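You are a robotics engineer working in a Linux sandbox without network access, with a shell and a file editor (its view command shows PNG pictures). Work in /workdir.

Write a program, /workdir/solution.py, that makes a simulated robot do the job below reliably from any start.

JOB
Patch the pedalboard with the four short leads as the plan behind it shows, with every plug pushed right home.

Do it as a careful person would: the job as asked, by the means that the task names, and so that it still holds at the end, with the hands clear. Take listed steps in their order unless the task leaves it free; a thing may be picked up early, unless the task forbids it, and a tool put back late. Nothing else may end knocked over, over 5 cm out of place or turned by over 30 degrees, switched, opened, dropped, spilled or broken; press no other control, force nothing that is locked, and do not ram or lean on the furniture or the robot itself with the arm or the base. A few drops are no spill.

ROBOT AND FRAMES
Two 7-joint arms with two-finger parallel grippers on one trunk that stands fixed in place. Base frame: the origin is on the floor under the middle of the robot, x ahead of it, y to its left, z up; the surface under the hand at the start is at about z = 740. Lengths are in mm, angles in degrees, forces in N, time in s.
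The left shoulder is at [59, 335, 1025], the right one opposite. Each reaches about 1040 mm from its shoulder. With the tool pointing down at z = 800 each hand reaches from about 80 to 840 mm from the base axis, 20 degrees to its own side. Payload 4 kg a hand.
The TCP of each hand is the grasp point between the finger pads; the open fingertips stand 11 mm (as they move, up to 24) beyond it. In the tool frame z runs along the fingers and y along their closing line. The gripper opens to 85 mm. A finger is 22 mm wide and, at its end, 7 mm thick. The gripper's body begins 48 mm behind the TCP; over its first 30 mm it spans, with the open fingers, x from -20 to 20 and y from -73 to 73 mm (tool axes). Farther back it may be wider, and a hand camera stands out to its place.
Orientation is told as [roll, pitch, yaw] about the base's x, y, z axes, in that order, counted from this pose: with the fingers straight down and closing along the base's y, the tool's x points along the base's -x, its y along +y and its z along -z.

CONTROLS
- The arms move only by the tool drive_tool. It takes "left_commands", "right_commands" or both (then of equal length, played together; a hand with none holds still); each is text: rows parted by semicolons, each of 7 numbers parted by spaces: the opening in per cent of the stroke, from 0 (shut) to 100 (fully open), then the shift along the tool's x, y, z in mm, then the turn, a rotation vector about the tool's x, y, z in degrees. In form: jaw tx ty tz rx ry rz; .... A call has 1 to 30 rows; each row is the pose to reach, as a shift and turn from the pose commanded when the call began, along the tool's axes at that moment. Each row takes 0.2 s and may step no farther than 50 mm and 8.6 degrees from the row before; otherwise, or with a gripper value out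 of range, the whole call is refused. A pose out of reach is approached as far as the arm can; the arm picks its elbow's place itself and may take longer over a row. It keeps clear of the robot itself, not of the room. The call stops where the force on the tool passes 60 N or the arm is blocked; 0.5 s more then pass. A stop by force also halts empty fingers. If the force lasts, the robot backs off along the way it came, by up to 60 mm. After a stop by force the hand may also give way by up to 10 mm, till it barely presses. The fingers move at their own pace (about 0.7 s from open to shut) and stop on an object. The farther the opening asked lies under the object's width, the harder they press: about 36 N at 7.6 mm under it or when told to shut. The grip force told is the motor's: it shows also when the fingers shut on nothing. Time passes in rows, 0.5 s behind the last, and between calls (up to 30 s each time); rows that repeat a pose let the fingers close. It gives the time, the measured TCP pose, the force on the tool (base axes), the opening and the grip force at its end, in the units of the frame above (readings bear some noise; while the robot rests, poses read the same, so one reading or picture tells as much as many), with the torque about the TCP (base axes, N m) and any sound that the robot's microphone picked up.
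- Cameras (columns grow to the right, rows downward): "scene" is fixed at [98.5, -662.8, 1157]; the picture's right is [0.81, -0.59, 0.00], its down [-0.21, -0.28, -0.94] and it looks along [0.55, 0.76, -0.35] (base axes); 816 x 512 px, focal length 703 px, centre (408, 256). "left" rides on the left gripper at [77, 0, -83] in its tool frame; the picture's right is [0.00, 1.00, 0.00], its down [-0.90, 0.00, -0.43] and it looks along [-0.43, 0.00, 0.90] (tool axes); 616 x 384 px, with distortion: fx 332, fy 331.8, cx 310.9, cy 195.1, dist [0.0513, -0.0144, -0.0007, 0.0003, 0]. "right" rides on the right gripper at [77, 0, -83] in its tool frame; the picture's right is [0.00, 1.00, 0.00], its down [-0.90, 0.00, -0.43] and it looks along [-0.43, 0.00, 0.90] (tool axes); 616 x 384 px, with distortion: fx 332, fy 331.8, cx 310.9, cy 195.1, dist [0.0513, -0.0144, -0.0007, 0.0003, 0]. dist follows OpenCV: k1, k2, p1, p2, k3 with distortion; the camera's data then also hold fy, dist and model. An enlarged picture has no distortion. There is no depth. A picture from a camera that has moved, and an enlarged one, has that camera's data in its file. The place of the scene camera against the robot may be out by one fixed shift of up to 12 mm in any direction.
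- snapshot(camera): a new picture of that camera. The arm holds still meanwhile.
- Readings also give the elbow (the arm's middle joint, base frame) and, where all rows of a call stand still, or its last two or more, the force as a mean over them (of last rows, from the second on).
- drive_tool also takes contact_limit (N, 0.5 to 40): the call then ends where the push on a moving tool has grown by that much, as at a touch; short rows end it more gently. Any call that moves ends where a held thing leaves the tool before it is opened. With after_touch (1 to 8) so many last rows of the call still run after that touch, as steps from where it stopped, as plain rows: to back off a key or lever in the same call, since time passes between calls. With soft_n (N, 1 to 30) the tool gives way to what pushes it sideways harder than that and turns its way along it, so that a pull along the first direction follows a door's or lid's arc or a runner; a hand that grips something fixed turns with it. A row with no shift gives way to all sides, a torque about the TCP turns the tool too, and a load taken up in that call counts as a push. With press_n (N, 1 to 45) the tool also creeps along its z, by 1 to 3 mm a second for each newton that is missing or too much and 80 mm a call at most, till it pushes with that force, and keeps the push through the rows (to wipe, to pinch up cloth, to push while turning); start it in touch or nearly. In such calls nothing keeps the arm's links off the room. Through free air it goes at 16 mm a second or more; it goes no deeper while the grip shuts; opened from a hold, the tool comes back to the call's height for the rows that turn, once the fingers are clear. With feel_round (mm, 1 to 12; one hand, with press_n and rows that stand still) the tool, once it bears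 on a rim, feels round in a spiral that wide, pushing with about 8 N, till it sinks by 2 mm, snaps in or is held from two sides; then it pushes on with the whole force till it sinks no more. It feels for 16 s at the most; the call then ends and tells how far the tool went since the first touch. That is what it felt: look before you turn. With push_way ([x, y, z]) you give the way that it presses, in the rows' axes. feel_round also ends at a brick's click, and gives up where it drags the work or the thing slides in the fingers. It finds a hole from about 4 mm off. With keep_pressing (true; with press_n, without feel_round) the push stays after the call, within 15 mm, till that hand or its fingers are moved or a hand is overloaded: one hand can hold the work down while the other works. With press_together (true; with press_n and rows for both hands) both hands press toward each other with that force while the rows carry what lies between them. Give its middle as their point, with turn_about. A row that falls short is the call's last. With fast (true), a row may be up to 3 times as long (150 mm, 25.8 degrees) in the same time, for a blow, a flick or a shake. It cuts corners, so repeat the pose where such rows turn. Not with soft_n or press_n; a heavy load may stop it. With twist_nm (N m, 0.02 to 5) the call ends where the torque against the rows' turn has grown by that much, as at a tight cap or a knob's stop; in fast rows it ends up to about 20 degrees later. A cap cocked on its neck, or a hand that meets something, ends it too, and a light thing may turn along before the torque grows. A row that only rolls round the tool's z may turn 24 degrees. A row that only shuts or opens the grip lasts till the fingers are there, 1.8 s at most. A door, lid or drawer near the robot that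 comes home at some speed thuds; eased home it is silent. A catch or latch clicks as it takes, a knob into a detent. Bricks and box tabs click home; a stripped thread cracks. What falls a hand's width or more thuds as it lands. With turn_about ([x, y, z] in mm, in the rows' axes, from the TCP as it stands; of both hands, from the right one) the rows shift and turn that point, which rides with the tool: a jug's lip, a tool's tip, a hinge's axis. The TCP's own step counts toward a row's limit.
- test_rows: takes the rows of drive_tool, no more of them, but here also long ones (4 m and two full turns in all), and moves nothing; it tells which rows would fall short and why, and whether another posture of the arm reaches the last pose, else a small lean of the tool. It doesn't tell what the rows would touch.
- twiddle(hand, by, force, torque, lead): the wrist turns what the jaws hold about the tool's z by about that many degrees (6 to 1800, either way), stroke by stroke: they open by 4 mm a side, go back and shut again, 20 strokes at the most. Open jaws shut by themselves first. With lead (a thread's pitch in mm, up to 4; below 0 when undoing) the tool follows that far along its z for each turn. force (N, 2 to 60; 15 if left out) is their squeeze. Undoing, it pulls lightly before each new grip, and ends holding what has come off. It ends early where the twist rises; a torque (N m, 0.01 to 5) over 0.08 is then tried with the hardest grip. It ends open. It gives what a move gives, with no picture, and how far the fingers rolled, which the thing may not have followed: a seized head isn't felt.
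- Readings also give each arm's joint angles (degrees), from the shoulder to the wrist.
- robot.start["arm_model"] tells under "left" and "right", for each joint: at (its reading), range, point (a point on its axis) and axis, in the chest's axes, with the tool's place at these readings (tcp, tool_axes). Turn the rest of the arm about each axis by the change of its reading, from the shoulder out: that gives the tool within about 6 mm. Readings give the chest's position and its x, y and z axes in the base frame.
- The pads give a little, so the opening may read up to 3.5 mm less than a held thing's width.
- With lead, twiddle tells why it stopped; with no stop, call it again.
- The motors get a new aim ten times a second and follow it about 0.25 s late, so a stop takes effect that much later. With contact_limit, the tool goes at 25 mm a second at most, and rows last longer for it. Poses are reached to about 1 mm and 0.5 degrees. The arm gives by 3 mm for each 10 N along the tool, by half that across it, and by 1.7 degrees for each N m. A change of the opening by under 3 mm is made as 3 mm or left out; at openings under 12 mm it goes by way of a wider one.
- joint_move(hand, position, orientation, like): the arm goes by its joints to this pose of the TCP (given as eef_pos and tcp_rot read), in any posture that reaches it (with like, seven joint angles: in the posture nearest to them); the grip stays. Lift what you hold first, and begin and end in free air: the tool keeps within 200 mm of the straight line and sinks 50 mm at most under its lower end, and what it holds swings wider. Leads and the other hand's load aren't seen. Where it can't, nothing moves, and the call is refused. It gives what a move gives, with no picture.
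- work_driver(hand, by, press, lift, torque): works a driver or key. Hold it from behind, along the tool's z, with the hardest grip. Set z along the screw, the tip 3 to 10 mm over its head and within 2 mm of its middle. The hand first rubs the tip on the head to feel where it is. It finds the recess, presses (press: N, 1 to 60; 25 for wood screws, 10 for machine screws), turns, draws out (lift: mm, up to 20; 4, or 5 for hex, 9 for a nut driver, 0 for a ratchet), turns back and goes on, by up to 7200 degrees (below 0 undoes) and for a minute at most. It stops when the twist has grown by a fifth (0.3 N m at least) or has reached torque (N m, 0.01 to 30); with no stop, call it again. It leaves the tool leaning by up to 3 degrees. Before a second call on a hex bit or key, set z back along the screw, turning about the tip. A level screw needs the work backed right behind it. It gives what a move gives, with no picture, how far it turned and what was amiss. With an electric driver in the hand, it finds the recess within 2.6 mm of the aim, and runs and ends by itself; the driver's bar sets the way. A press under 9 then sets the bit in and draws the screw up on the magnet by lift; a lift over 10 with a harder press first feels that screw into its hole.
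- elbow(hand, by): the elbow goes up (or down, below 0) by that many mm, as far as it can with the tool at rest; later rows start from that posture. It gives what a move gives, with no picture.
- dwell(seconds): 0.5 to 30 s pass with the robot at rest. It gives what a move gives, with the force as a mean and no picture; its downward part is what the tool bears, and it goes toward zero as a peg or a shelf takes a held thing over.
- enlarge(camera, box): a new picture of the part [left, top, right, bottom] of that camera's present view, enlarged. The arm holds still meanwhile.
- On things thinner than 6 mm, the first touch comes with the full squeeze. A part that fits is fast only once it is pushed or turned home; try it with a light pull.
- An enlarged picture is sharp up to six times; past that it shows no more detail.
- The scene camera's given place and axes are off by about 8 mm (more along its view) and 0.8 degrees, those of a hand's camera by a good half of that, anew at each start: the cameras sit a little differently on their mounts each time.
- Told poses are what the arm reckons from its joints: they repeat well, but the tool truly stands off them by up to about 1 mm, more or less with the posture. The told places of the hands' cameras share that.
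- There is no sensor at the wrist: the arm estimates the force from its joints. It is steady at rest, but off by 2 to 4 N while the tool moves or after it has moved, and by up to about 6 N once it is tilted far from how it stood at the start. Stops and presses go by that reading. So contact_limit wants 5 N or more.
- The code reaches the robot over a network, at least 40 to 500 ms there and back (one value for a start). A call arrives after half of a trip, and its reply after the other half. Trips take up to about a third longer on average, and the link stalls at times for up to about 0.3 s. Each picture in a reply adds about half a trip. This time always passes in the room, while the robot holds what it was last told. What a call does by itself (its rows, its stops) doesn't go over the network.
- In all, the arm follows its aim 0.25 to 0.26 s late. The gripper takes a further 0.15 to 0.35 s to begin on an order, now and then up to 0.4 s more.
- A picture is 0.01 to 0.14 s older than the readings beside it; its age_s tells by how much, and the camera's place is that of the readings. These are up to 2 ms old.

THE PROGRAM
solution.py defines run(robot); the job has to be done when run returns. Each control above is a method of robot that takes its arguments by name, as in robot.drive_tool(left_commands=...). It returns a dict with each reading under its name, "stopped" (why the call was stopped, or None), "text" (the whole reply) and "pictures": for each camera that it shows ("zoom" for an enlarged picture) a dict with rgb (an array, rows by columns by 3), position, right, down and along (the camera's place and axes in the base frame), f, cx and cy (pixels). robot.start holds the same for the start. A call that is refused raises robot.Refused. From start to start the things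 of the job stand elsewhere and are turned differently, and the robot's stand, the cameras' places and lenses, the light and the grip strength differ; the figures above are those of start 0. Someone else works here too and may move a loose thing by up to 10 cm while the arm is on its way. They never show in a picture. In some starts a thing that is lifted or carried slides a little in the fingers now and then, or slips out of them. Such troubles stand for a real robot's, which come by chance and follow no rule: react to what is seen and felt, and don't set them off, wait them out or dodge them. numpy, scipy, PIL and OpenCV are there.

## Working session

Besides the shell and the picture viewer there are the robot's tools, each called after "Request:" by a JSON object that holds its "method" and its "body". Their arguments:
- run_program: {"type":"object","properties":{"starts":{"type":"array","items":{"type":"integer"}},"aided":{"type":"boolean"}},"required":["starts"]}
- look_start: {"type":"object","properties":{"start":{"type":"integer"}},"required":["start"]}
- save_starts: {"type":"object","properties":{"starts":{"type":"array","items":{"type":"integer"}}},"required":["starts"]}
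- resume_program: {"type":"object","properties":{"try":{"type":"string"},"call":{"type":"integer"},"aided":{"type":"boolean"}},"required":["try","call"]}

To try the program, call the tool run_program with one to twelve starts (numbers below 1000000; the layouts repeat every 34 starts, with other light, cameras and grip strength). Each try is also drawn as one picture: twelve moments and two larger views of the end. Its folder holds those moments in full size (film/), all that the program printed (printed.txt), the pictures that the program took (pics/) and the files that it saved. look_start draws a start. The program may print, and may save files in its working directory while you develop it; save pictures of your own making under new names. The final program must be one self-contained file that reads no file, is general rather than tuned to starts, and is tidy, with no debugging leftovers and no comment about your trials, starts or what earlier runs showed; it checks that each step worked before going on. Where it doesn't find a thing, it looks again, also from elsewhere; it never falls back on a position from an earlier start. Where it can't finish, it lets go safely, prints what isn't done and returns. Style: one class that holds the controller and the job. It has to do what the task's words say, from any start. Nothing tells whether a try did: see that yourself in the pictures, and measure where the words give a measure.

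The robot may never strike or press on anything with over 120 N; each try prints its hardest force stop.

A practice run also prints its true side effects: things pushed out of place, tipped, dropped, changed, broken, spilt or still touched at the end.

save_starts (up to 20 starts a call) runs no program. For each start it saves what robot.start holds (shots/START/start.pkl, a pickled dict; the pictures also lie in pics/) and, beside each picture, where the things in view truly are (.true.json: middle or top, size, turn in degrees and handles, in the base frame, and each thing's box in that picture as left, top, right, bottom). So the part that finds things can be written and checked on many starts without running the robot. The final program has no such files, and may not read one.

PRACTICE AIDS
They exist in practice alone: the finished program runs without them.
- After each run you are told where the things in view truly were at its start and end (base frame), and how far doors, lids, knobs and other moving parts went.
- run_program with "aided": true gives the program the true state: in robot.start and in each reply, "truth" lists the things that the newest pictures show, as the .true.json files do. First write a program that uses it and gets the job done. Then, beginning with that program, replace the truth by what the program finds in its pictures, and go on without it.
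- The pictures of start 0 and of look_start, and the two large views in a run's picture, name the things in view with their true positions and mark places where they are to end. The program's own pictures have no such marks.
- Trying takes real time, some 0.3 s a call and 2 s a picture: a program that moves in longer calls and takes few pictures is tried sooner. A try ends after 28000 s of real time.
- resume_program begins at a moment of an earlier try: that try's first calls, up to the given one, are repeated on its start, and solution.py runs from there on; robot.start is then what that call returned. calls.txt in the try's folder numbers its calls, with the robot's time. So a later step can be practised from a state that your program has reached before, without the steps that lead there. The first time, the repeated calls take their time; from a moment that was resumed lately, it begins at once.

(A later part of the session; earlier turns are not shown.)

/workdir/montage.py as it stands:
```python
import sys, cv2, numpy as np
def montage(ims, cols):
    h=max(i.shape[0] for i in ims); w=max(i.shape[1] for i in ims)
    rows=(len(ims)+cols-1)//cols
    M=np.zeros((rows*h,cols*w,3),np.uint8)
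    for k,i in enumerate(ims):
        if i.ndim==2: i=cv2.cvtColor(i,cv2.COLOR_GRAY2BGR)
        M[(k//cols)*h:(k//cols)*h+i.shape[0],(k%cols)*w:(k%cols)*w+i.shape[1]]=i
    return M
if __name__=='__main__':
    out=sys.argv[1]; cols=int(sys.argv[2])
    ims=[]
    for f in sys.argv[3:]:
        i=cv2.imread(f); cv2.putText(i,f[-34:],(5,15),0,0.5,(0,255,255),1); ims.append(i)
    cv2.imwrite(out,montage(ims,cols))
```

View /workdir/v/a.png

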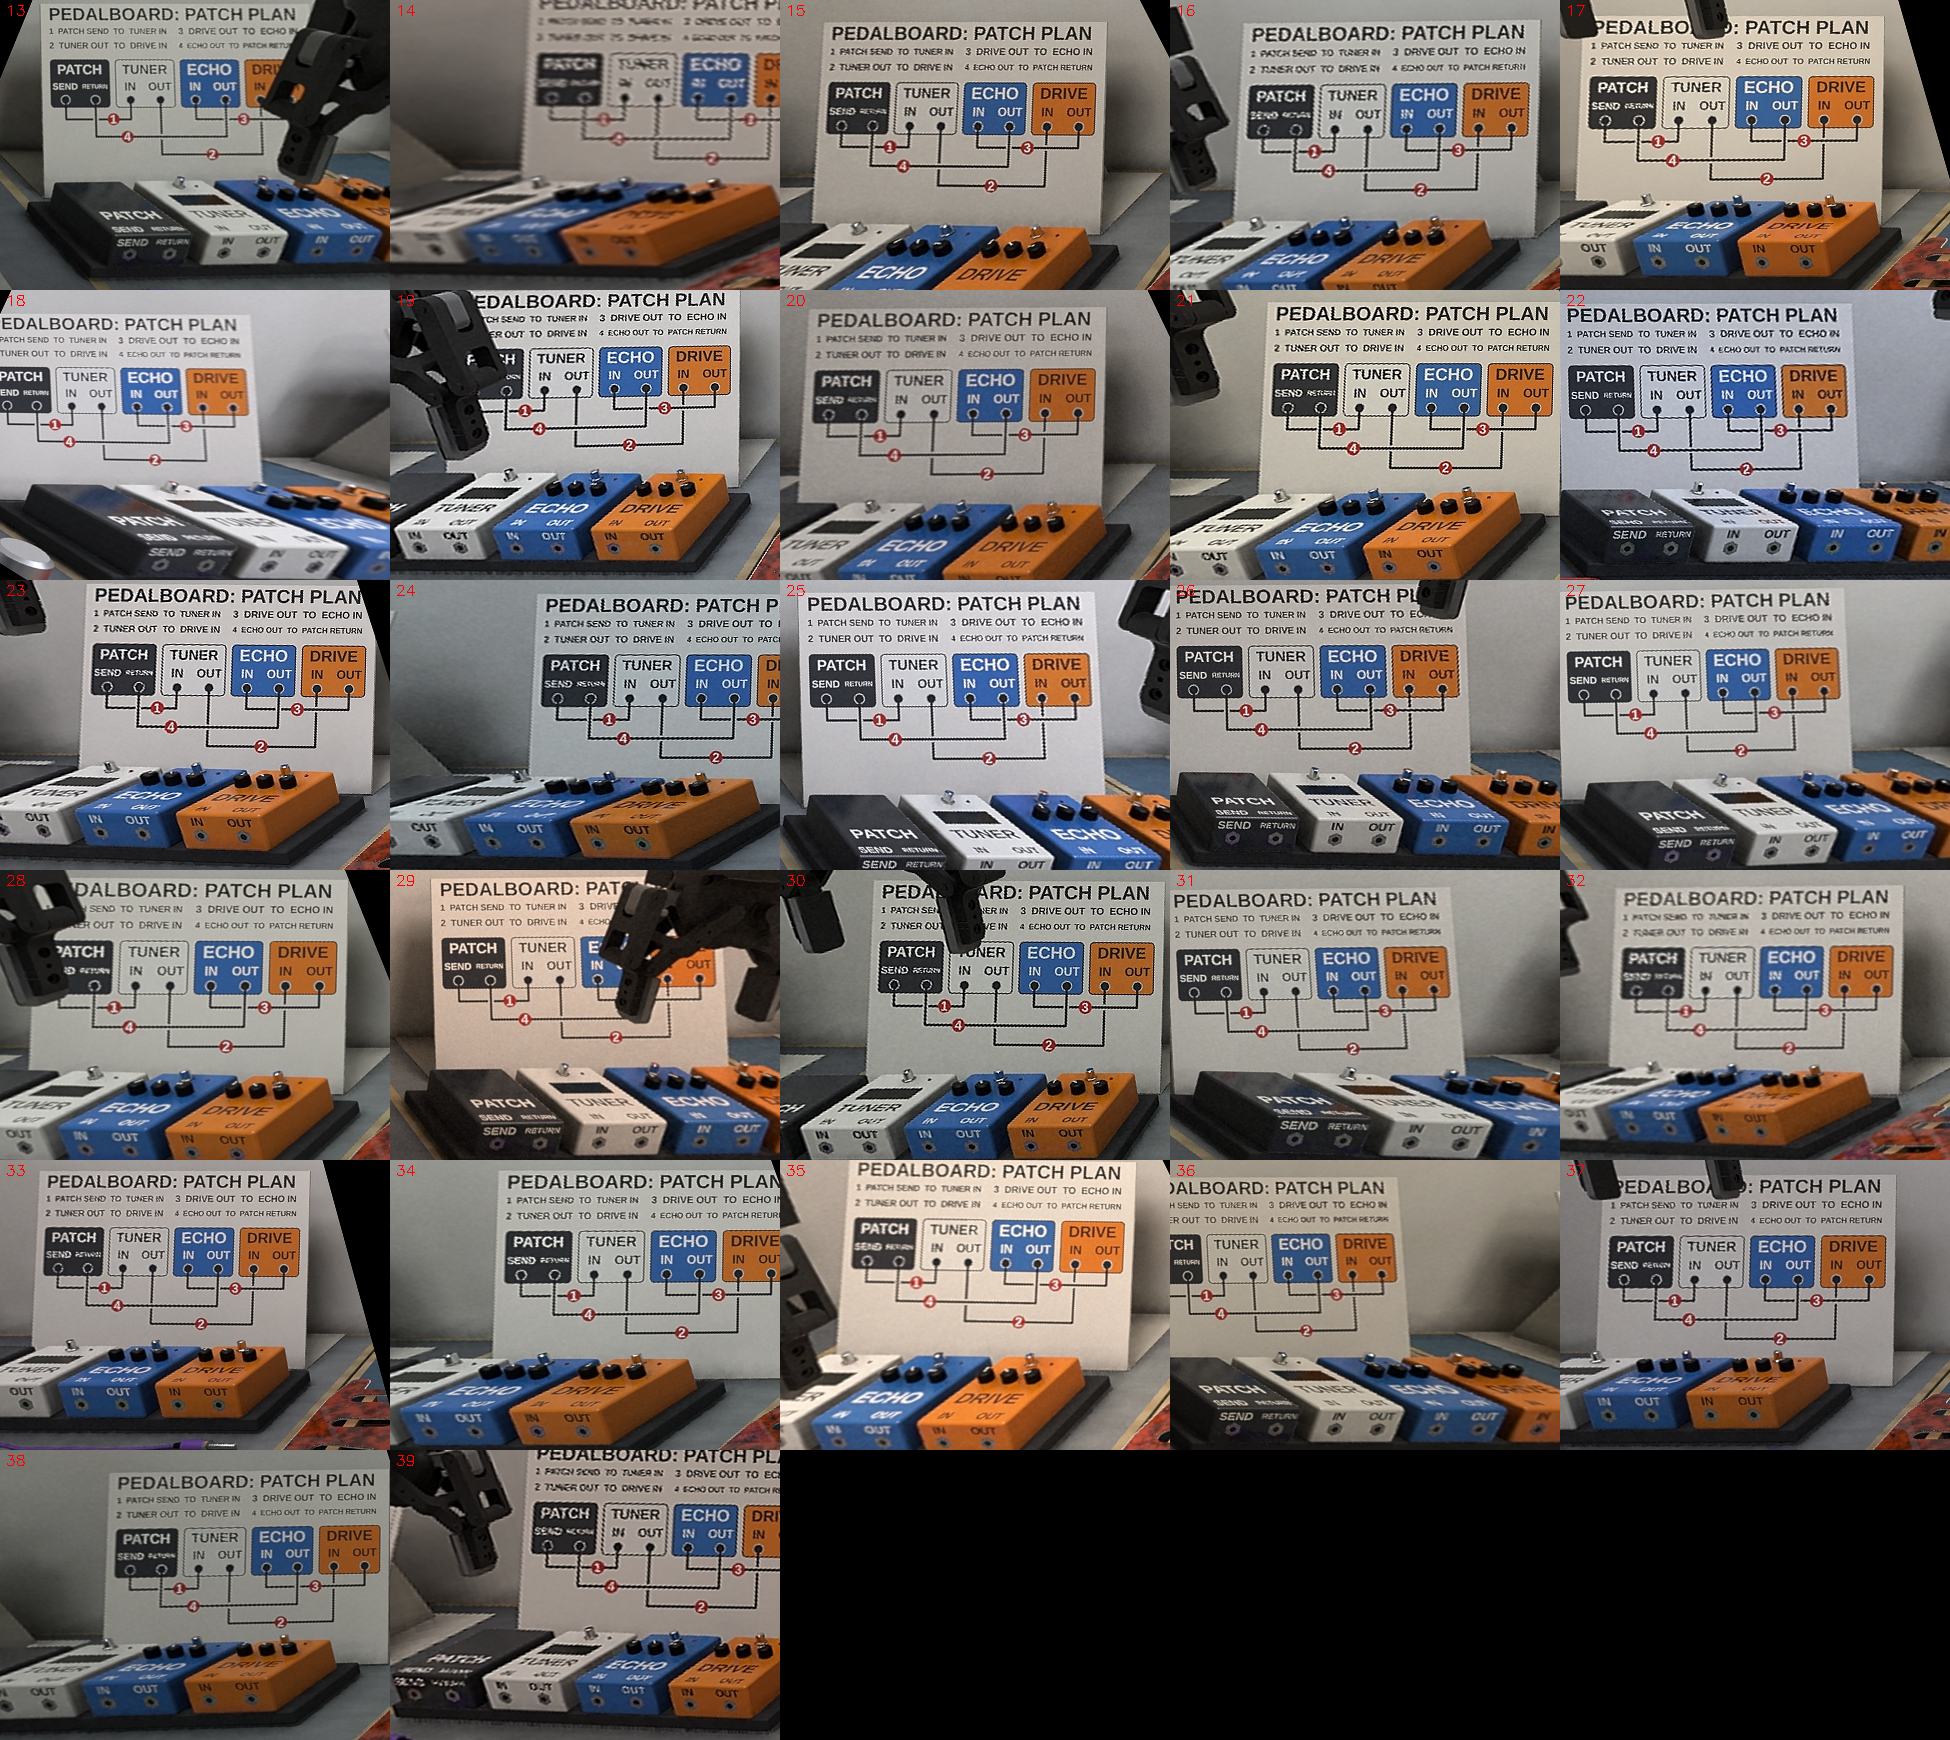

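```bash
cd /workdir; cat > base.py <<'E'
import numpy as np, cv2, time
from scipy.spatial.transform import Rotation as Rot
R0=np.diag([-1.,1,-1])
def rpy(r,p,y): return Rot.from_euler('xyz',[r,p,y],degrees=True).as_matrix()@R0
class B:
    def __init__(s,robot):
        s.r=robot; s.st=robot.start; s.jaw={'left':100,'right':100}
    def pose(s,h): return np.array(s.st[h+'_eef_pos'],float), rpy(*s.st[h+'_tcp_rot'])
    def rows(s,h,p,R,jaw=None,step=40,ang=8,n=None):
        p0,Ra=s.pose(h)
        d=Ra.T@(np.array(p,float)-p0); w=Rot.from_matrix(Ra.T@R).as_rotvec(degrees=True)
        n=n or int(max(1,np.ceil(np.linalg.norm(d)/step),np.ceil(np.linalg.norm(w)/ang)))
        if jaw is not None: s.jaw[h]=jaw
        return [[s.jaw[h],*(d*k/n),*(w*k/n)] for k in range(1,n+1)]
    def drive(s,h,rows,**kw):
        t=';'.join(' '.join('%.3f'%v for v in r) for r in rows)
        s.st=s.r.drive_tool(**{h+'_commands':t},**kw); return s.st
    def go(s,h,p,R,jaw=None,step=40,ang=8,hold=0,**kw):
        r=s.rows(h,p,R,jaw,step,ang)
        return s.drive(h,r+[r[-1]]*hold,**kw)
    def show(s,h,tag=''):
        st=s.st
        print(tag,h,'t',st['time_s'],st[h+'_eef_pos'],st[h+'_tcp_rot'],'F',st[h+'_contact_force'],'T',st[h+'_ft_torque'],'open',st[h+'_opening'],st[h+'_gripper_force'],'q',st[h+'_joint angles'],st['stopped'],list(st.get('pictures',{})))
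E
cat base.py > solution.py; cat >> solution.py <<'E'
def run(robot):
    b=B(robot)
    t=time.time()
    b.go('right',[620,-110,860],rpy(0,0,0)); b.show('right'); print(b.st['text'], time.time()-t)
    r=robot.snapshot(camera='right'); print(r['text'], time.time()-t)
    r=robot.enlarge(camera='right',box=[208,180,412,308]); print(r['text'],{k:v for k,v in r['pictures']['zoom'].items() if k!='rgb'},r['pictures']['zoom']['rgb'].shape, time.time()-t)
    b.go('right',[620,-110,850],rpy(0,-35,0)); b.show('right')
    r=robot.snapshot(camera='right')
    r=robot.enlarge(camera='right',box=[208,130,412,258])
    b.go('right',[640,-110,820],rpy(0,-20,0),jaw=16,hold=3); b.show('right')
    r=robot.snapshot(camera='right')
    r=robot.enlarge(camera='scene',box=[400,200,700,400])
    b.go('right',[584,-222,850],rpy(0,0,-90),jaw=100); b.show('right')
    r=robot.snapshot(camera='right')
    b.go('right',[584,-222,800],rpy(0,0,-90),jaw=100); b.show('right')
    r=robot.enlarge(camera='right',box=[208,180,412,308])
    b.go('left',[620,90,850],rpy(0,-35,0)); b.show('left')
    r=robot.snapshot(camera='left')
    r=robot.enlarge(camera='left',box=[208,130,412,258])
    print(time.time()-t)
E
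```

```text
(no output)
```

Request:
{"method": "run_program", "body": {"starts": [0]}}

```text
start 0: the program ran to its end; ended at 17 s after 16 calls; force stops 0; side effects: none; picture: runs/003_start0/film.png
truly, at the start (base frame, mm): red patch lead middle [460.0, 33.0, 743.0]; red jack plug middle [454.0, 239.0, 747.0], turned 162.0 degrees; red jack plug middle [467.0, -174.0, 747.0], turned 171.0 degrees; yellow patch lead middle [509.0, -8.0, 743.0]; yellow jack plug middle [502.0, 199.0, 747.0], turned 176.0 degrees; yellow jack plug middle [516.0, -215.0, 747.0], turned 5.0 degrees; green patch lead middle [572.0, -16.0, 743.0]; green jack plug middle [559.0, 191.0, 747.0], turned 167.0 degrees; green jack plug middle [584.0, -222.0, 747.0], turned 22.0 degrees; purple patch lead middle [615.0, -39.0, 743.0]; purple jack plug middle [603.0, 168.0, 747.0], turned 177.0 degrees; purple jack plug middle [627.0, -246.0, 747.0], turned 7.0 degrees; red scrap tray middle [548.0, 320.0, 756.0], turned -90.0 degrees; green blade switch middle [483.0, -345.0, 763.0], turned -90.0 degrees; cream switch tip middle [458.0, -410.0, 748.0], turned -90.0 degrees; blue shielding can middle [525.0, 515.0, 841.0], turned -90.0 degrees
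truly, at the end (base frame, mm): red patch lead middle [460.0, 33.0, 743.0]; red jack plug middle [454.0, 239.0, 747.0], turned 162.0 degrees; red jack plug middle [467.0, -174.0, 747.0], turned 171.0 degrees; yellow patch lead middle [509.0, -8.0, 743.0]; yellow jack plug middle [502.0, 199.0, 747.0], turned 176.0 degrees; yellow jack plug middle [516.0, -215.0, 747.0], turned 5.0 degrees; green patch lead middle [572.0, -16.0, 743.0]; green jack plug middle [559.0, 191.0, 747.0], turned 167.0 degrees; green jack plug middle [584.0, -222.0, 747.0], turned 22.0 degrees; purple patch lead middle [615.0, -39.0, 743.0]; purple jack plug middle [603.0, 168.0, 747.0], turned 177.0 degrees; purple jack plug middle [627.0, -246.0, 747.0], turned 7.0 degrees; pedalboard middle [741.0, 22.0, 781.0], turned -90.0 degrees; green blade switch middle [483.0, -345.0, 763.0], turned -90.0 degrees; pickguard rest middle [640.0, -404.0, 751.0], turned -90.0 degrees; red pickguard middle [622.0, -418.0, 763.0], turned -90.0 degrees
 right t 2.6 [620.1, -110.0, 860.8] [0.0, 0.0, 0.0] F [-0.6, -1.3, -1.3] T [0.2, -0.27, -0.19] open 85.3 0.0 q [3.9, 55.0, -40.0, 65.0, 33.9, 70.9, 138.0] None []
time_s: 2.6
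left_eef_pos: [510.1, 187.1, 1028.1]
left_tcp_rot: [0.0, 0.0, 0.0]
left_contact_force: [0.1, 0.1, -0.6]
left_ft_torque: [0.1, -0.01, 0.05]
left_opening: 85.3
left_gripper_force: 0.1
left_joint angles: [-11.2, 30.7, -48.3, 79.0, 22.8, 80.2, 143.2]
left_elbow: [266.0, 378.0, 1389.0]
right_eef_pos: [620.1, -110.0, 860.8]
right_tcp_rot: [0.0, 0.0, 0.0]
right_contact_force: [-0.6, -1.3, -1.3]
right_ft_torque: [0.2, -0.27, -0.19]
right_opening: 85.3
right_gripper_force: 0.0
right_joint angles: [3.9, 55.0, -40.0, 65.0, 33.9, 70.9, 138.0]
right_elbow: [402.0, -314.0, 1270.0]
right joints allow a turn about the tool's z of: [360.0, -50.0]
chest position: [0.1, 0.1, 1024.8]
chest axes: [[1.0, 0.0, 0.0], [0.0, 1.0, 0.0], [0.0, 0.0, 1.0]] 1.6097726821899414
taken 2.415602445602417
3.02 times; it has an f, cx and cy of its own {'position': array([ 543.1, -110.7,  944.4]), 'right': array([0.0013, 1.    , 0.0016]), 'down': array([ 0.9018, -0.002 ,  0.4321]), 'along': array([ 4.321e-01,  9.000e-04, -9.018e-01]), 'f': 1002.7, 'cx': 310.7, 'cy': 45.5, 'age_s': 0.118} (385, 616, 3) 3.01911997795105
 right t 6.0 [619.8, -110.3, 848.8] [0.1, -34.8, -0.1] F [-0.2, -1.8, -1.6] T [0.17, -0.15, 0.19] open 85.3 0.1 q [31.4, 37.7, 2.6, 106.4, 72.0, 15.7, 82.9] None []
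 right t 8.7 [640.3, -109.8, 819.9] [-0.1, -20.4, 0.0] F [-1.5, -1.2, 0.6] T [0.14, -0.13, 0.17] open 13.9 0.1 q [8.9, 47.9, -27.4, 88.5, 50.3, 38.2, 116.9] None []
 right t 12.6 [584.8, -221.5, 850.6] [-0.1, 0.3, -90.0] F [0.6, -1.2, -1.1] T [0.1, 0.03, 0.01] open 85.3 0.1 q [0.7, 43.2, -18.6, 83.0, 14.8, 56.3, 67.1] None []
 right t 14.0 [583.7, -223.2, 799.7] [-0.1, -0.1, -90.0] F [0.2, -0.8, 0.5] T [-0.03, -0.08, -0.07] open 85.3 0.6 q [1.5, 47.2, -17.2, 85.8, 16.6, 49.6, 65.7] None []
 left t 16.7 [619.2, 89.1, 850.2] [-0.2, -35.1, -0.2] F [-0.7, -0.5, 0.3] T [0.23, -0.08, 0.08] open 85.3 0.0 q [32.7, 38.4, 1.0, 104.7, 70.8, 18.0, 83.0] None []
16.797690868377686
```

```bash
cd /workdir; ls -R runs/003_start0 | head -60; cat runs/003_start0/calls.txt; python3 montage.py v/a.png 3 runs/003_start0/pics/*.png
```

```text
runs/003_start0:
calls.txt
film
film.png
pics
printed.txt
solution.py

runs/003_start0/film:
00_0s.png
01_0s.png
02_6s.png
03_6s.png
04_6s.png
05_6s.png
06_13s.png
07_13s.png
08_13s.png
09_13s.png
10_17s.png
11_17s.png

runs/003_start0/pics:
000_left.json
000_left.png
000_right.json
000_right.png
000_scene.json
000_scene.png
002_right.json
002_right.png
003_zoom.json
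003_zoom.png
006_right.json
006_right.png
007_zoom.json
007_zoom.png
009_right.json
009_right.png
010_zoom.json
010_zoom.png
013_right.json
013_right.png
015_zoom.json
015_zoom.png
017_left.json
017_left.png
018_zoom.json
018_zoom.png
1 2.6 s drive_tool
2 2.8 s snapshot
3 3.1 s enlarge
4 6.0 s drive_tool
5 6.2 s snapshot
6 6.6 s enlarge
7 8.7 s drive_tool
8 8.9 s snapshot
9 9.2 s enlarge
10 12.6 s drive_tool
11 12.8 s snapshot
12 14.0 s drive_tool
13 14.2 s enlarge
14 16.7 s drive_tool
15 16.9 s snapshot
16 17.2 s enlarge
```

View /workdir/v/a.png

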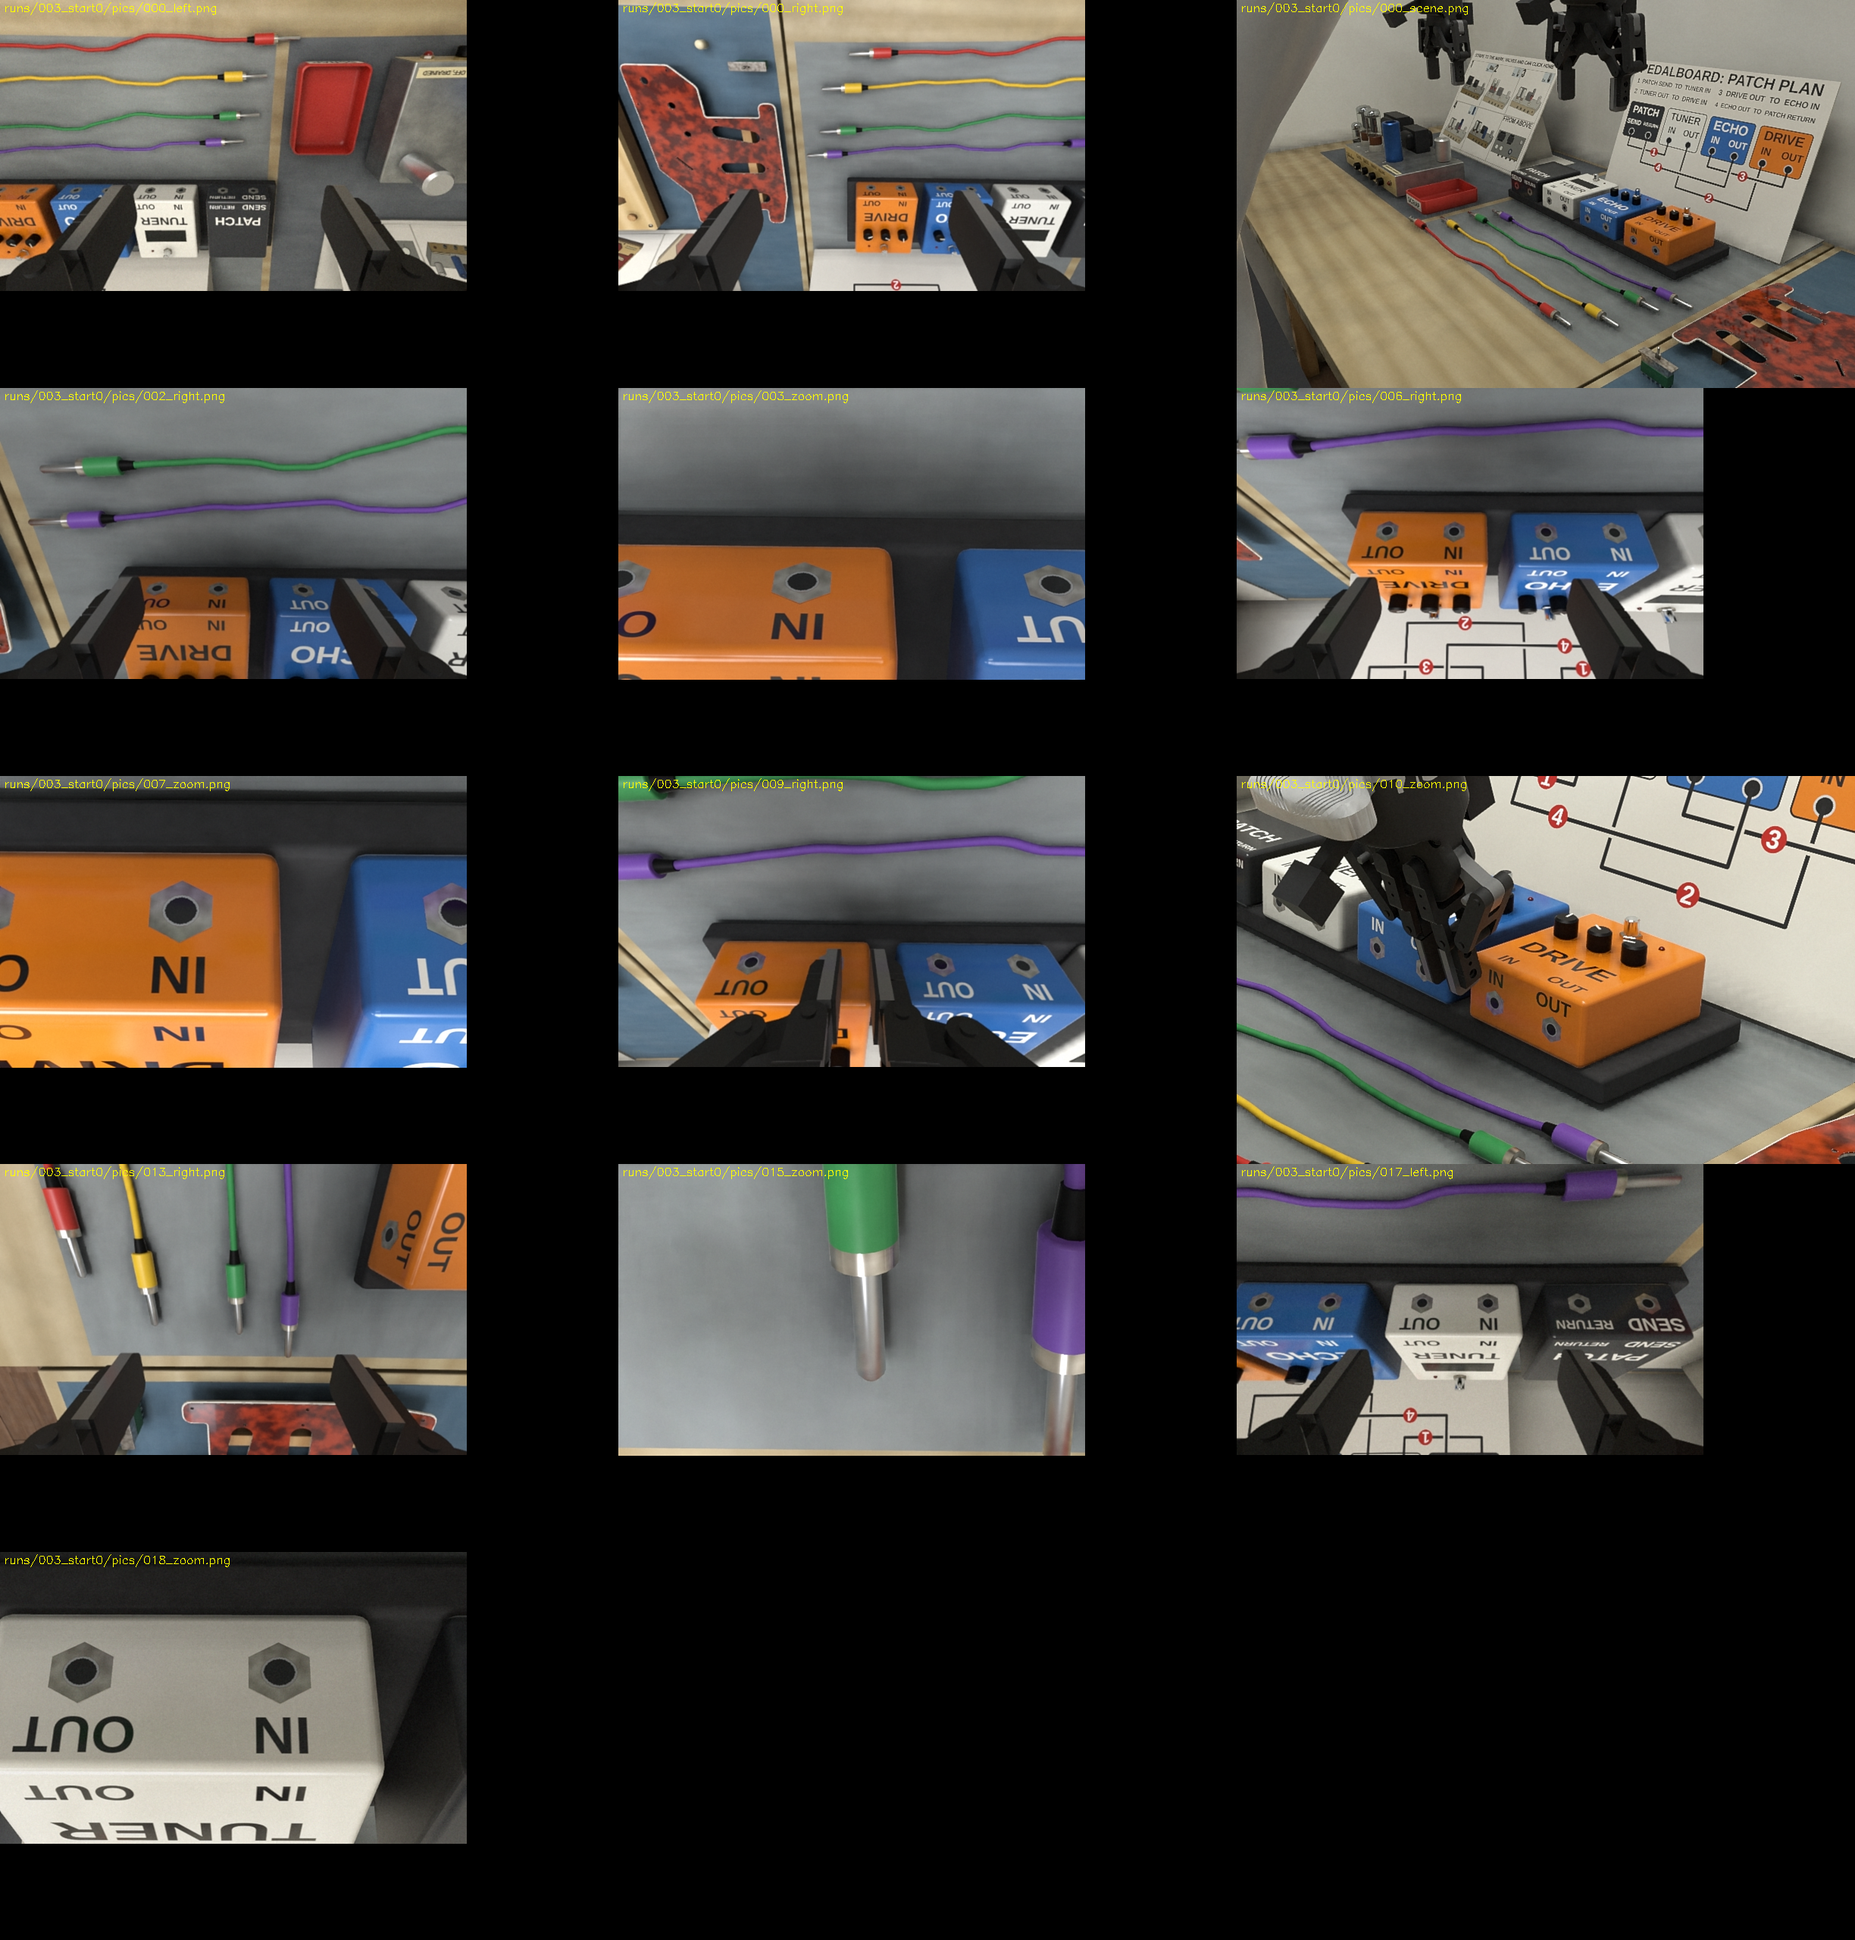

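```bash
cd /workdir; cat base.py > solution.py; cat >> solution.py <<'E'
def run(robot):
    b=B(robot)
    for h,ys in (('right',[-130,-40,50]),('left',[170,80,-10])):
        for y in ys:
            b.go(h,[600,y,870],rpy(0,-25,0),hold=1); b.show(h)
            r=robot.snapshot(camera=h)
        b.go(h,[520,ys[1],1000],rpy(0,0,0),hold=1); b.show(h)
        r=robot.snapshot(camera=h)
        b.go(h,[450,ys[0]*2,1000],rpy(0,0,0),hold=1); b.show(h)
    for t in r['truth']['things'] if isinstance(r['truth'],dict) else r['truth']: 
        if 'pedal' in t['name'] or 'plan' in t['name']: print(t)
E
grep -l pedalboard shots/*/pics/*.true.json | wc -l; python3 - <<'E'
import json,glob
for s in range(34):
    o=set()
    for f in glob.glob(f'/workdir/shots/{s}/pics/*.true.json'):
        for t in json.load(open(f))['things']:
            if 'pedalb' in t['name']: t.pop('box',0); o.add(str(t))
    print(s,o)
E
```

```text
21
0 set()
1 set()
2 set()
3 set()
4 set()
5 set()
6 set()
7 set()
8 set()
9 {"{'name': 'pedalboard', 'centre': [725.0, 2.0, 781.0], 'size': [470.0, 140.0, 82.0], 'yaw': -90.0, 'tilt': 0, 'foot_top_z': [740.0, 822.0]}"}
10 {"{'name': 'pedalboard', 'centre': [744.0, 8.0, 781.0], 'size': [470.0, 140.0, 82.0], 'yaw': -93.0, 'tilt': 0, 'foot_top_z': [740.0, 822.0]}"}
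11 set()
12 set()
13 set()
14 set()
15 {"{'name': 'pedalboard', 'centre': [732.0, 3.0, 781.0], 'size': [470.0, 140.0, 82.0], 'yaw': -93.0, 'tilt': 0, 'foot_top_z': [740.0, 822.0]}"}
16 set()
17 set()
18 set()
19 set()
20 {"{'name': 'pedalboard', 'centre': [742.0, -10.0, 781.0], 'size': [470.0, 140.0, 82.0], 'yaw': -91.0, 'tilt': 0, 'foot_top_z': [740.0, 822.0]}"}
21 set()
22 set()
23 set()
24 set()
25 set()
26 set()
27 {"{'name': 'pedalboard', 'centre': [745.0, -8.0, 781.0], 'size': [470.0, 140.0, 82.0], 'yaw': -88.0, 'tilt': 0, 'foot_top_z': [740.0, 822.0]}"}
28 set()
29 {"{'name': 'pedalboard', 'centre': [738.0, -35.0, 781.0], 'size': [470.0, 140.0, 82.0], 'yaw': -90.0, 'tilt': 0, 'foot_top_z': [740.0, 822.0]}"}
30 set()
31 set()
32 set()
33 set()
```

Request:
{"method": "run_program", "body": {"starts": [0], "aided": true}}

```text
start 0: the program ran to its end; ended at 21 s after 18 calls; force stops 0; side effects: none; picture: runs/004_start0/film.png
truly, at the start (base frame, mm): red patch lead middle [460.0, 33.0, 743.0]; red jack plug middle [454.0, 239.0, 747.0], turned 162.0 degrees; red jack plug middle [467.0, -174.0, 747.0], turned 171.0 degrees; yellow patch lead middle [509.0, -8.0, 743.0]; yellow jack plug middle [502.0, 199.0, 747.0], turned 176.0 degrees; yellow jack plug middle [516.0, -215.0, 747.0], turned 5.0 degrees; green patch lead middle [572.0, -16.0, 743.0]; green jack plug middle [559.0, 191.0, 747.0], turned 167.0 degrees; green jack plug middle [584.0, -222.0, 747.0], turned 22.0 degrees; purple patch lead middle [615.0, -39.0, 743.0]; purple jack plug middle [603.0, 168.0, 747.0], turned 177.0 degrees; purple jack plug middle [627.0, -246.0, 747.0], turned 7.0 degrees; red scrap tray middle [548.0, 320.0, 756.0], turned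 -90.0 degrees; green blade switch middle [483.0, -345.0, 763.0], turned -90.0 degrees; cream switch tip middle [458.0, -410.0, 748.0], turned -90.0 degrees; blue shielding can middle [525.0, 515.0, 841.0], turned -90.0 degrees
truly, at the end (base frame, mm): red patch lead middle [460.0, 33.0, 743.0]; red jack plug middle [454.0, 239.0, 747.0], turned 162.0 degrees; red jack plug middle [467.0, -174.0, 747.0], turned 171.0 degrees; yellow patch lead middle [509.0, -8.0, 743.0]; yellow jack plug middle [502.0, 199.0, 747.0], turned 176.0 degrees; yellow jack plug middle [516.0, -215.0, 747.0], turned 5.0 degrees; green patch lead middle [572.0, -16.0, 743.0]; green jack plug middle [559.0, 191.0, 747.0], turned 167.0 degrees; green jack plug middle [584.0, -222.0, 747.0], turned 22.0 degrees; purple patch lead middle [615.0, -39.0, 743.0]; purple jack plug middle [603.0, 168.0, 747.0], turned 177.0 degrees; purple jack plug middle [627.0, -246.0, 747.0], turned 7.0 degrees; blue shielding can middle [525.0, 515.0, 841.0], turned -90.0 degrees; green blade switch middle [483.0, -345.0, 763.0], turned -90.0 degrees; red scrap tray middle [548.0, 320.0, 756.0], turned -90.0 degrees; cream switch tip middle [458.0, -410.0, 748.0], turned -90.0 degrees
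 right t 2.0 [600.1, -130.3, 869.3] [0.0, -24.9, -0.1] F [-1.1, -2.4, -1.7] T [0.35, -0.37, -0.03] open 85.3 0.0 q [7.1, 37.6, -28.6, 100.6, 56.0, 34.5, 108.2] None []
 right t 4.0 [599.6, -39.1, 870.0] [0.0, -24.9, -0.1] F [-0.4, -2.4, -1.3] T [0.36, -0.28, 0.02] open 85.3 0.1 q [18.0, 42.3, -28.6, 90.9, 54.7, 42.3, 103.8] None []
 right t 6.0 [599.8, 49.5, 870.1] [0.0, -25.0, -0.1] F [-0.4, -2.1, -0.9] T [0.15, -0.1, 0.12] open 85.3 0.0 q [27.6, 48.4, -28.7, 77.9, 52.9, 50.6, 103.0] None []
 right t 8.3 [519.9, -40.5, 1000.7] [0.0, -0.4, 0.5] F [-0.3, -0.2, 0.7] T [0.04, -0.05, 0.08] open 85.3 0.0 q [10.7, 40.4, -44.2, 66.9, 27.4, 82.3, 129.5] None []
 right t 10.7 [449.5, -259.5, 999.6] [-0.2, 0.1, -0.3] F [0.3, 0.6, -0.5] T [-0.17, 0.04, 0.01] open 85.3 0.0 q [-26.5, 22.0, -50.8, 97.0, 18.2, 69.8, 151.1] None []
 left t 12.7 [599.8, 169.8, 869.6] [0.0, -24.7, -0.1] F [-1.3, -0.2, 0.3] T [0.31, -0.34, 0.07] open 85.3 0.1 q [2.4, 35.9, -28.0, 103.7, 55.0, 31.2, 112.5] None []
 left t 14.6 [600.0, 79.6, 870.4] [0.2, -25.4, -0.1] F [0.0, 1.1, -0.6] T [0.0, -0.04, -0.16] open 85.3 0.0 q [14.4, 39.6, -27.0, 96.0, 55.0, 37.9, 105.3] None []
 left t 16.4 [599.9, -9.6, 870.0] [-0.4, -24.9, 0.2] F [-1.1, 0.2, 0.3] T [0.02, -0.17, -0.06] open 85.3 0.0 q [23.7, 45.1, -27.7, 84.4, 52.8, 45.9, 103.6] None []
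 left t 18.7 [520.6, 79.3, 1000.8] [0.2, -0.3, -0.2] F [-0.5, 0.3, 0.5] T [-0.04, -0.35, 0.09] open 85.3 0.1 q [5.8, 37.9, -44.0, 71.3, 26.0, 80.4, 132.5] None []
 left t 21.3 [448.5, 340.3, 1000.4] [0.0, 0.1, 0.2] F [0.2, 0.2, -1.0] T [0.14, -0.12, 0.13] open 85.3 0.1 q [-38.5, 20.6, -49.7, 98.1, 16.6, 69.2, 164.3] None []
{'name': 'pedalboard', 'centre': [741.0, 22.0, 781.0], 'size': [470.0, 140.0, 82.0], 'yaw': -90.0, 'tilt': 0, 'foot_top_z': [740.0, 822.0]}
```

```bash
cd /workdir; ls runs/004_start0/pics/; python3 montage.py v/a.png 3 $(ls runs/004_start0/pics/*.png | grep -v 000_)
```

```text
000_left.json
000_left.png
000_right.json
000_right.png
000_scene.json
000_scene.png
002_right.json
002_right.png
004_right.json
004_right.png
007_right.json
007_right.png
009_right.json
009_right.png
013_left.json
013_left.png
015_left.json
015_left.png
017_left.json
017_left.png
020_left.json
020_left.png
```

View /workdir/v/a.png

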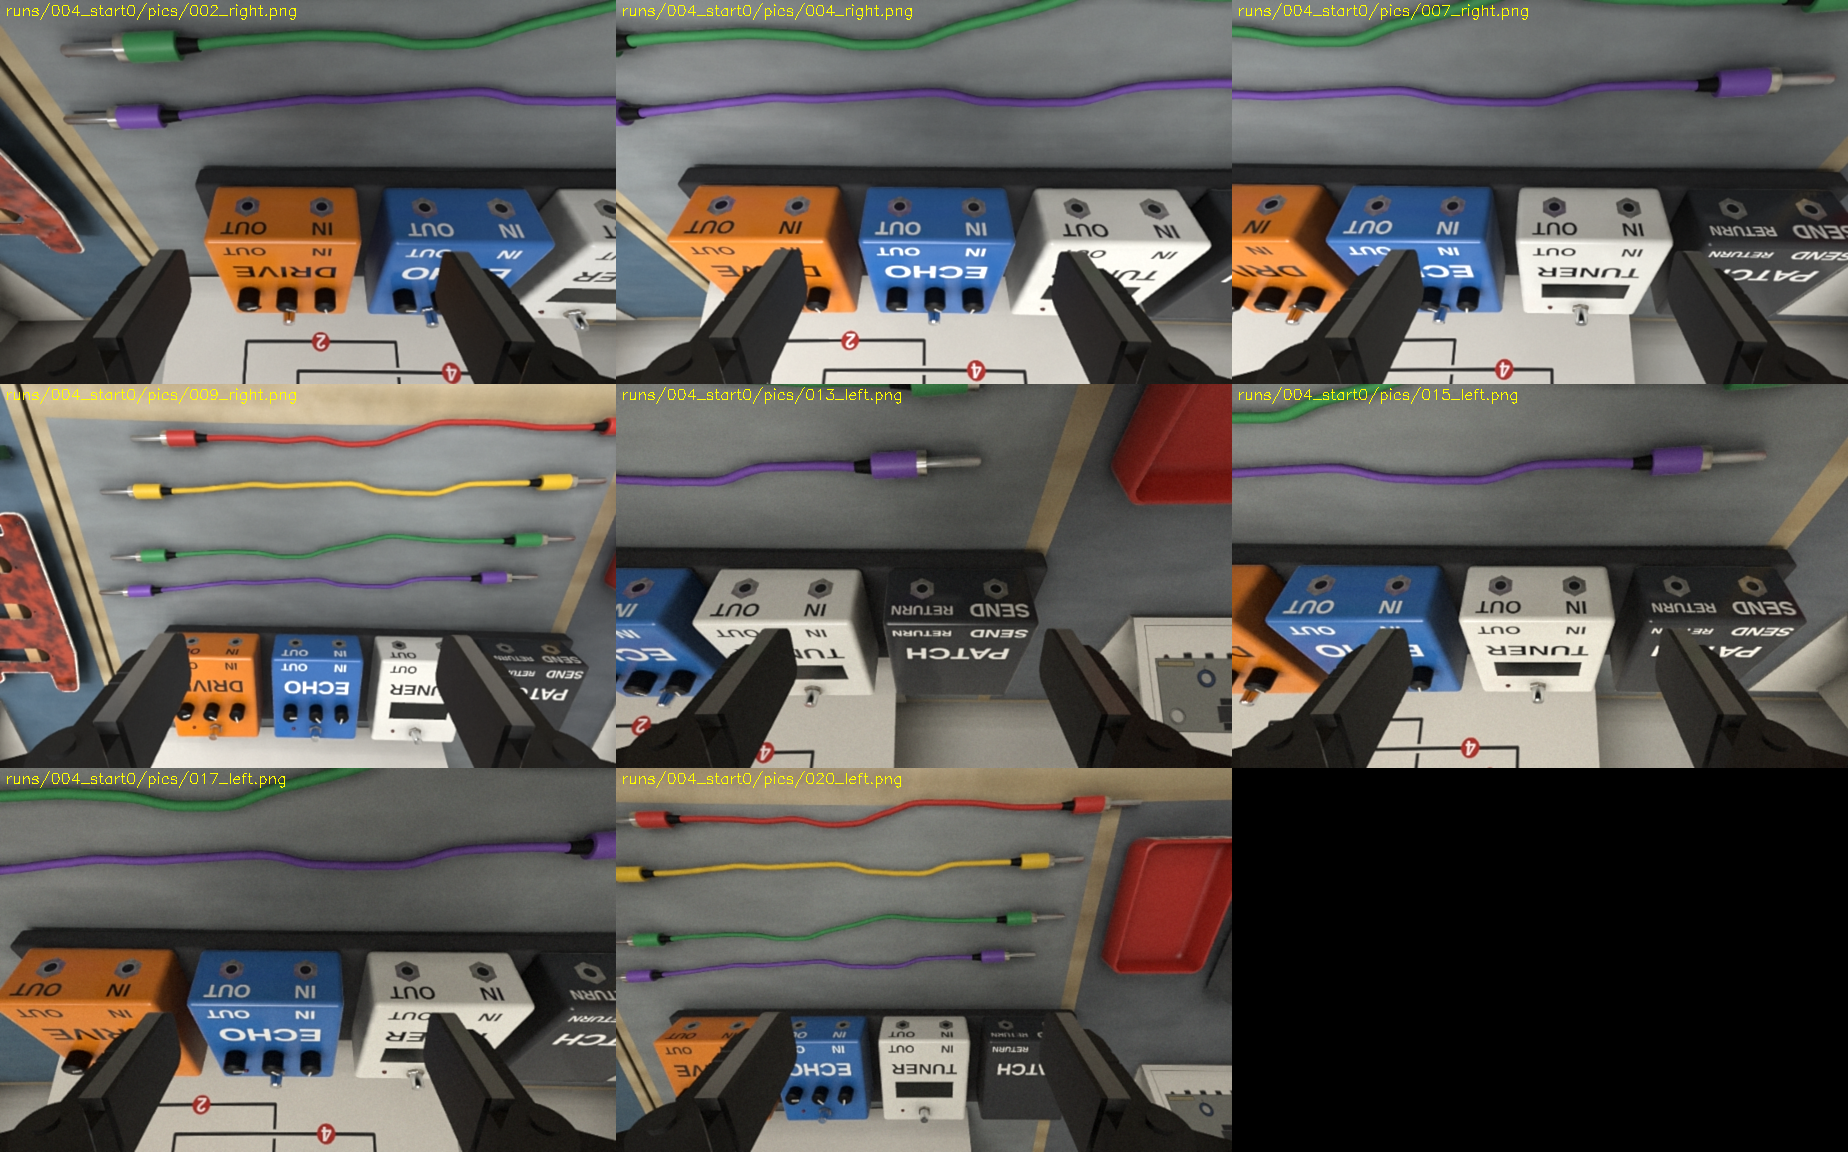

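```bash
cd /workdir; cat > cam.py <<'E'
import numpy as np, cv2, json
def load(f):
    f=f.replace('.png','').replace('.json','')
    p=json.load(open(f+'.json')); p={k:(np.array(v,float) if isinstance(v,list) else v) for k,v in p.items()}
    p['rgb']=cv2.imread(f+'.png')[...,::-1].copy(); return p
def proj(p,P):
    d=np.asarray(P,float)-p['position']; z=d@p['along']; x=d@p['right']/z; y=d@p['down']/z
    if 'dist' in p:
        k1,k2,p1,p2,k3=p['dist']; r=x*x+y*y; g=1+k1*r+k2*r*r+k3*r**3
        x,y=x*g+2*p1*x*y+p2*(r+2*x*x), y*g+p1*(r+2*y*y)+2*p2*x*y
    return np.stack([x*p['f']+p['cx'],y*p.get('fy',p['f'])+p['cy']],-1)
def ray(p,uv):
    K=np.array([[p['f'],0,p['cx']],[0,p.get('fy',p['f']),p['cy']],[0,0,1]])
    q=cv2.undistortPoints(np.array(uv,float).reshape(-1,1,2),K,np.array(p.get('dist',np.zeros(5)),float)).reshape(-1,2)
    d=q[:,:1]*p['right']+q[:,1:]*p['down']+p['along']; d/=np.linalg.norm(d,axis=1)[:,None]
    return d.reshape(np.shape(uv)[:-1]+(3,))
def warp(p,P):
    q=proj(p,P).astype('f'); return cv2.remap(p['rgb'],q[...,0],q[...,1],cv2.INTER_CUBIC)
def tri(obs):
    A=np.zeros((3,3)); b=np.zeros(3)
    for p,uv in obs:
        d=ray(p,uv); M=np.eye(3)-np.outer(d,d); A+=M; b+=M@p['position']
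    return np.linalg.solve(A,b)
E
python3 - <<'E'
from cam import *
D='runs/004_start0/pics/'
P={k:load(D+k) for k in ['002_right','004_right','007_right','013_left','015_left','017_left']}
def ref(p,uv):
    g=cv2.GaussianBlur(p['rgb'].astype('f').mean(2),(0,0),0.7); u,v=uv
    w=g[v-6:v+7,u-7:u+8]; th=(g[v,u]*0.5+np.median(w)*0.5)
    n,l=cv2.connectedComponents((w<th).astype('u1')); m=l==l[6,7]
    yy,xx=np.nonzero(m); return np.array([xx.mean()+u-7,yy.mean()+v-6])
O={7:{'002_right':(247,206),'004_right':(105,204),'017_left':(50,200)},
6:{'002_right':(321,207),'004_right':(181,205),'007_right':(39,204),'017_left':(128,200)},
5:{'002_right':(424,207),'004_right':(283,206),'007_right':(145,205),'015_left':(89,201),'017_left':(231,201)},
4:{'002_right':(501,208),'004_right':(357,207),'007_right':(220,206),'013_left':(20,203),'015_left':(165,201),'017_left':(305,202)},
3:{'004_right':(460,208),'007_right':(322,207),'013_left':(129,203),'015_left':(268,201),'017_left':(407,203)},
2:{'004_right':(538,208),'007_right':(396,207),'013_left':(204,204),'015_left':(342,201),'017_left':(484,204)},
1:{'007_right':(500,208),'013_left':(306,204),'015_left':(444,202),'017_left':(589,204)},
0:{'007_right':(578,209),'013_left':(379,204),'015_left':(521,202)}}
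for k,o in O.items():
    for side in ('right','left',''):
        ob=[(P[n],ref(P[n],uv)) for n,uv in o.items() if side in n]
        if len(ob)>1: print(k,side,tri(ob).round(1),end=' | ')
    print()
y,z=np.meshgrid(np.arange(270,-230,-0.3),np.arange(815,735,-0.3))
ims=[warp(p,np.stack([y*0+686,y,z],-1))[...,::-1] for k,p in P.items() if k in('002_right','007_right','013_left')]
p=load('runs/003_start0/pics/013_right')
y,x=np.meshgrid(np.arange(-165,-290,-0.075),np.arange(605,565,-0.075))
ims.append(warp(p,np.stack([x,y,x*0+747],-1))[...,::-1])
cv2.imwrite('v/a.png',np.vstack(ims))
E
```

```text
7 right [ 664.6 -171.8  781.2] | 7  [ 661.3 -170.8  782.7] | 
6 right [ 665.5 -123.9  780.8] | 6  [ 663.8 -124.1  781.3] | 
5 right [665.5 -57.8 781.7] | 5 left [665.1 -61.8 778.4] | 5  [663.  -58.6 782.2] | 
4 right [665.6  -9.8 782.4] | 4 left [665.1 -13.7 778.5] | 4  [663.2 -11.1 782.2] | 
3 right [666.   56.  782.7] | 3 left [665.6  52.3 778.6] | 3  [663.7  53.9 781.8] | 
2 right [666.3 104.  783.1] | 2 left [665.9 100.3 778.8] | 2  [663.7 101.3 782.3] | 
1 left [665.9 166.3 779.3] | 1  [664.7 166.5 781.4] | 
0 left [666.3 214.4 779.3] | 0  [661.7 212.4 784.6] | 
```

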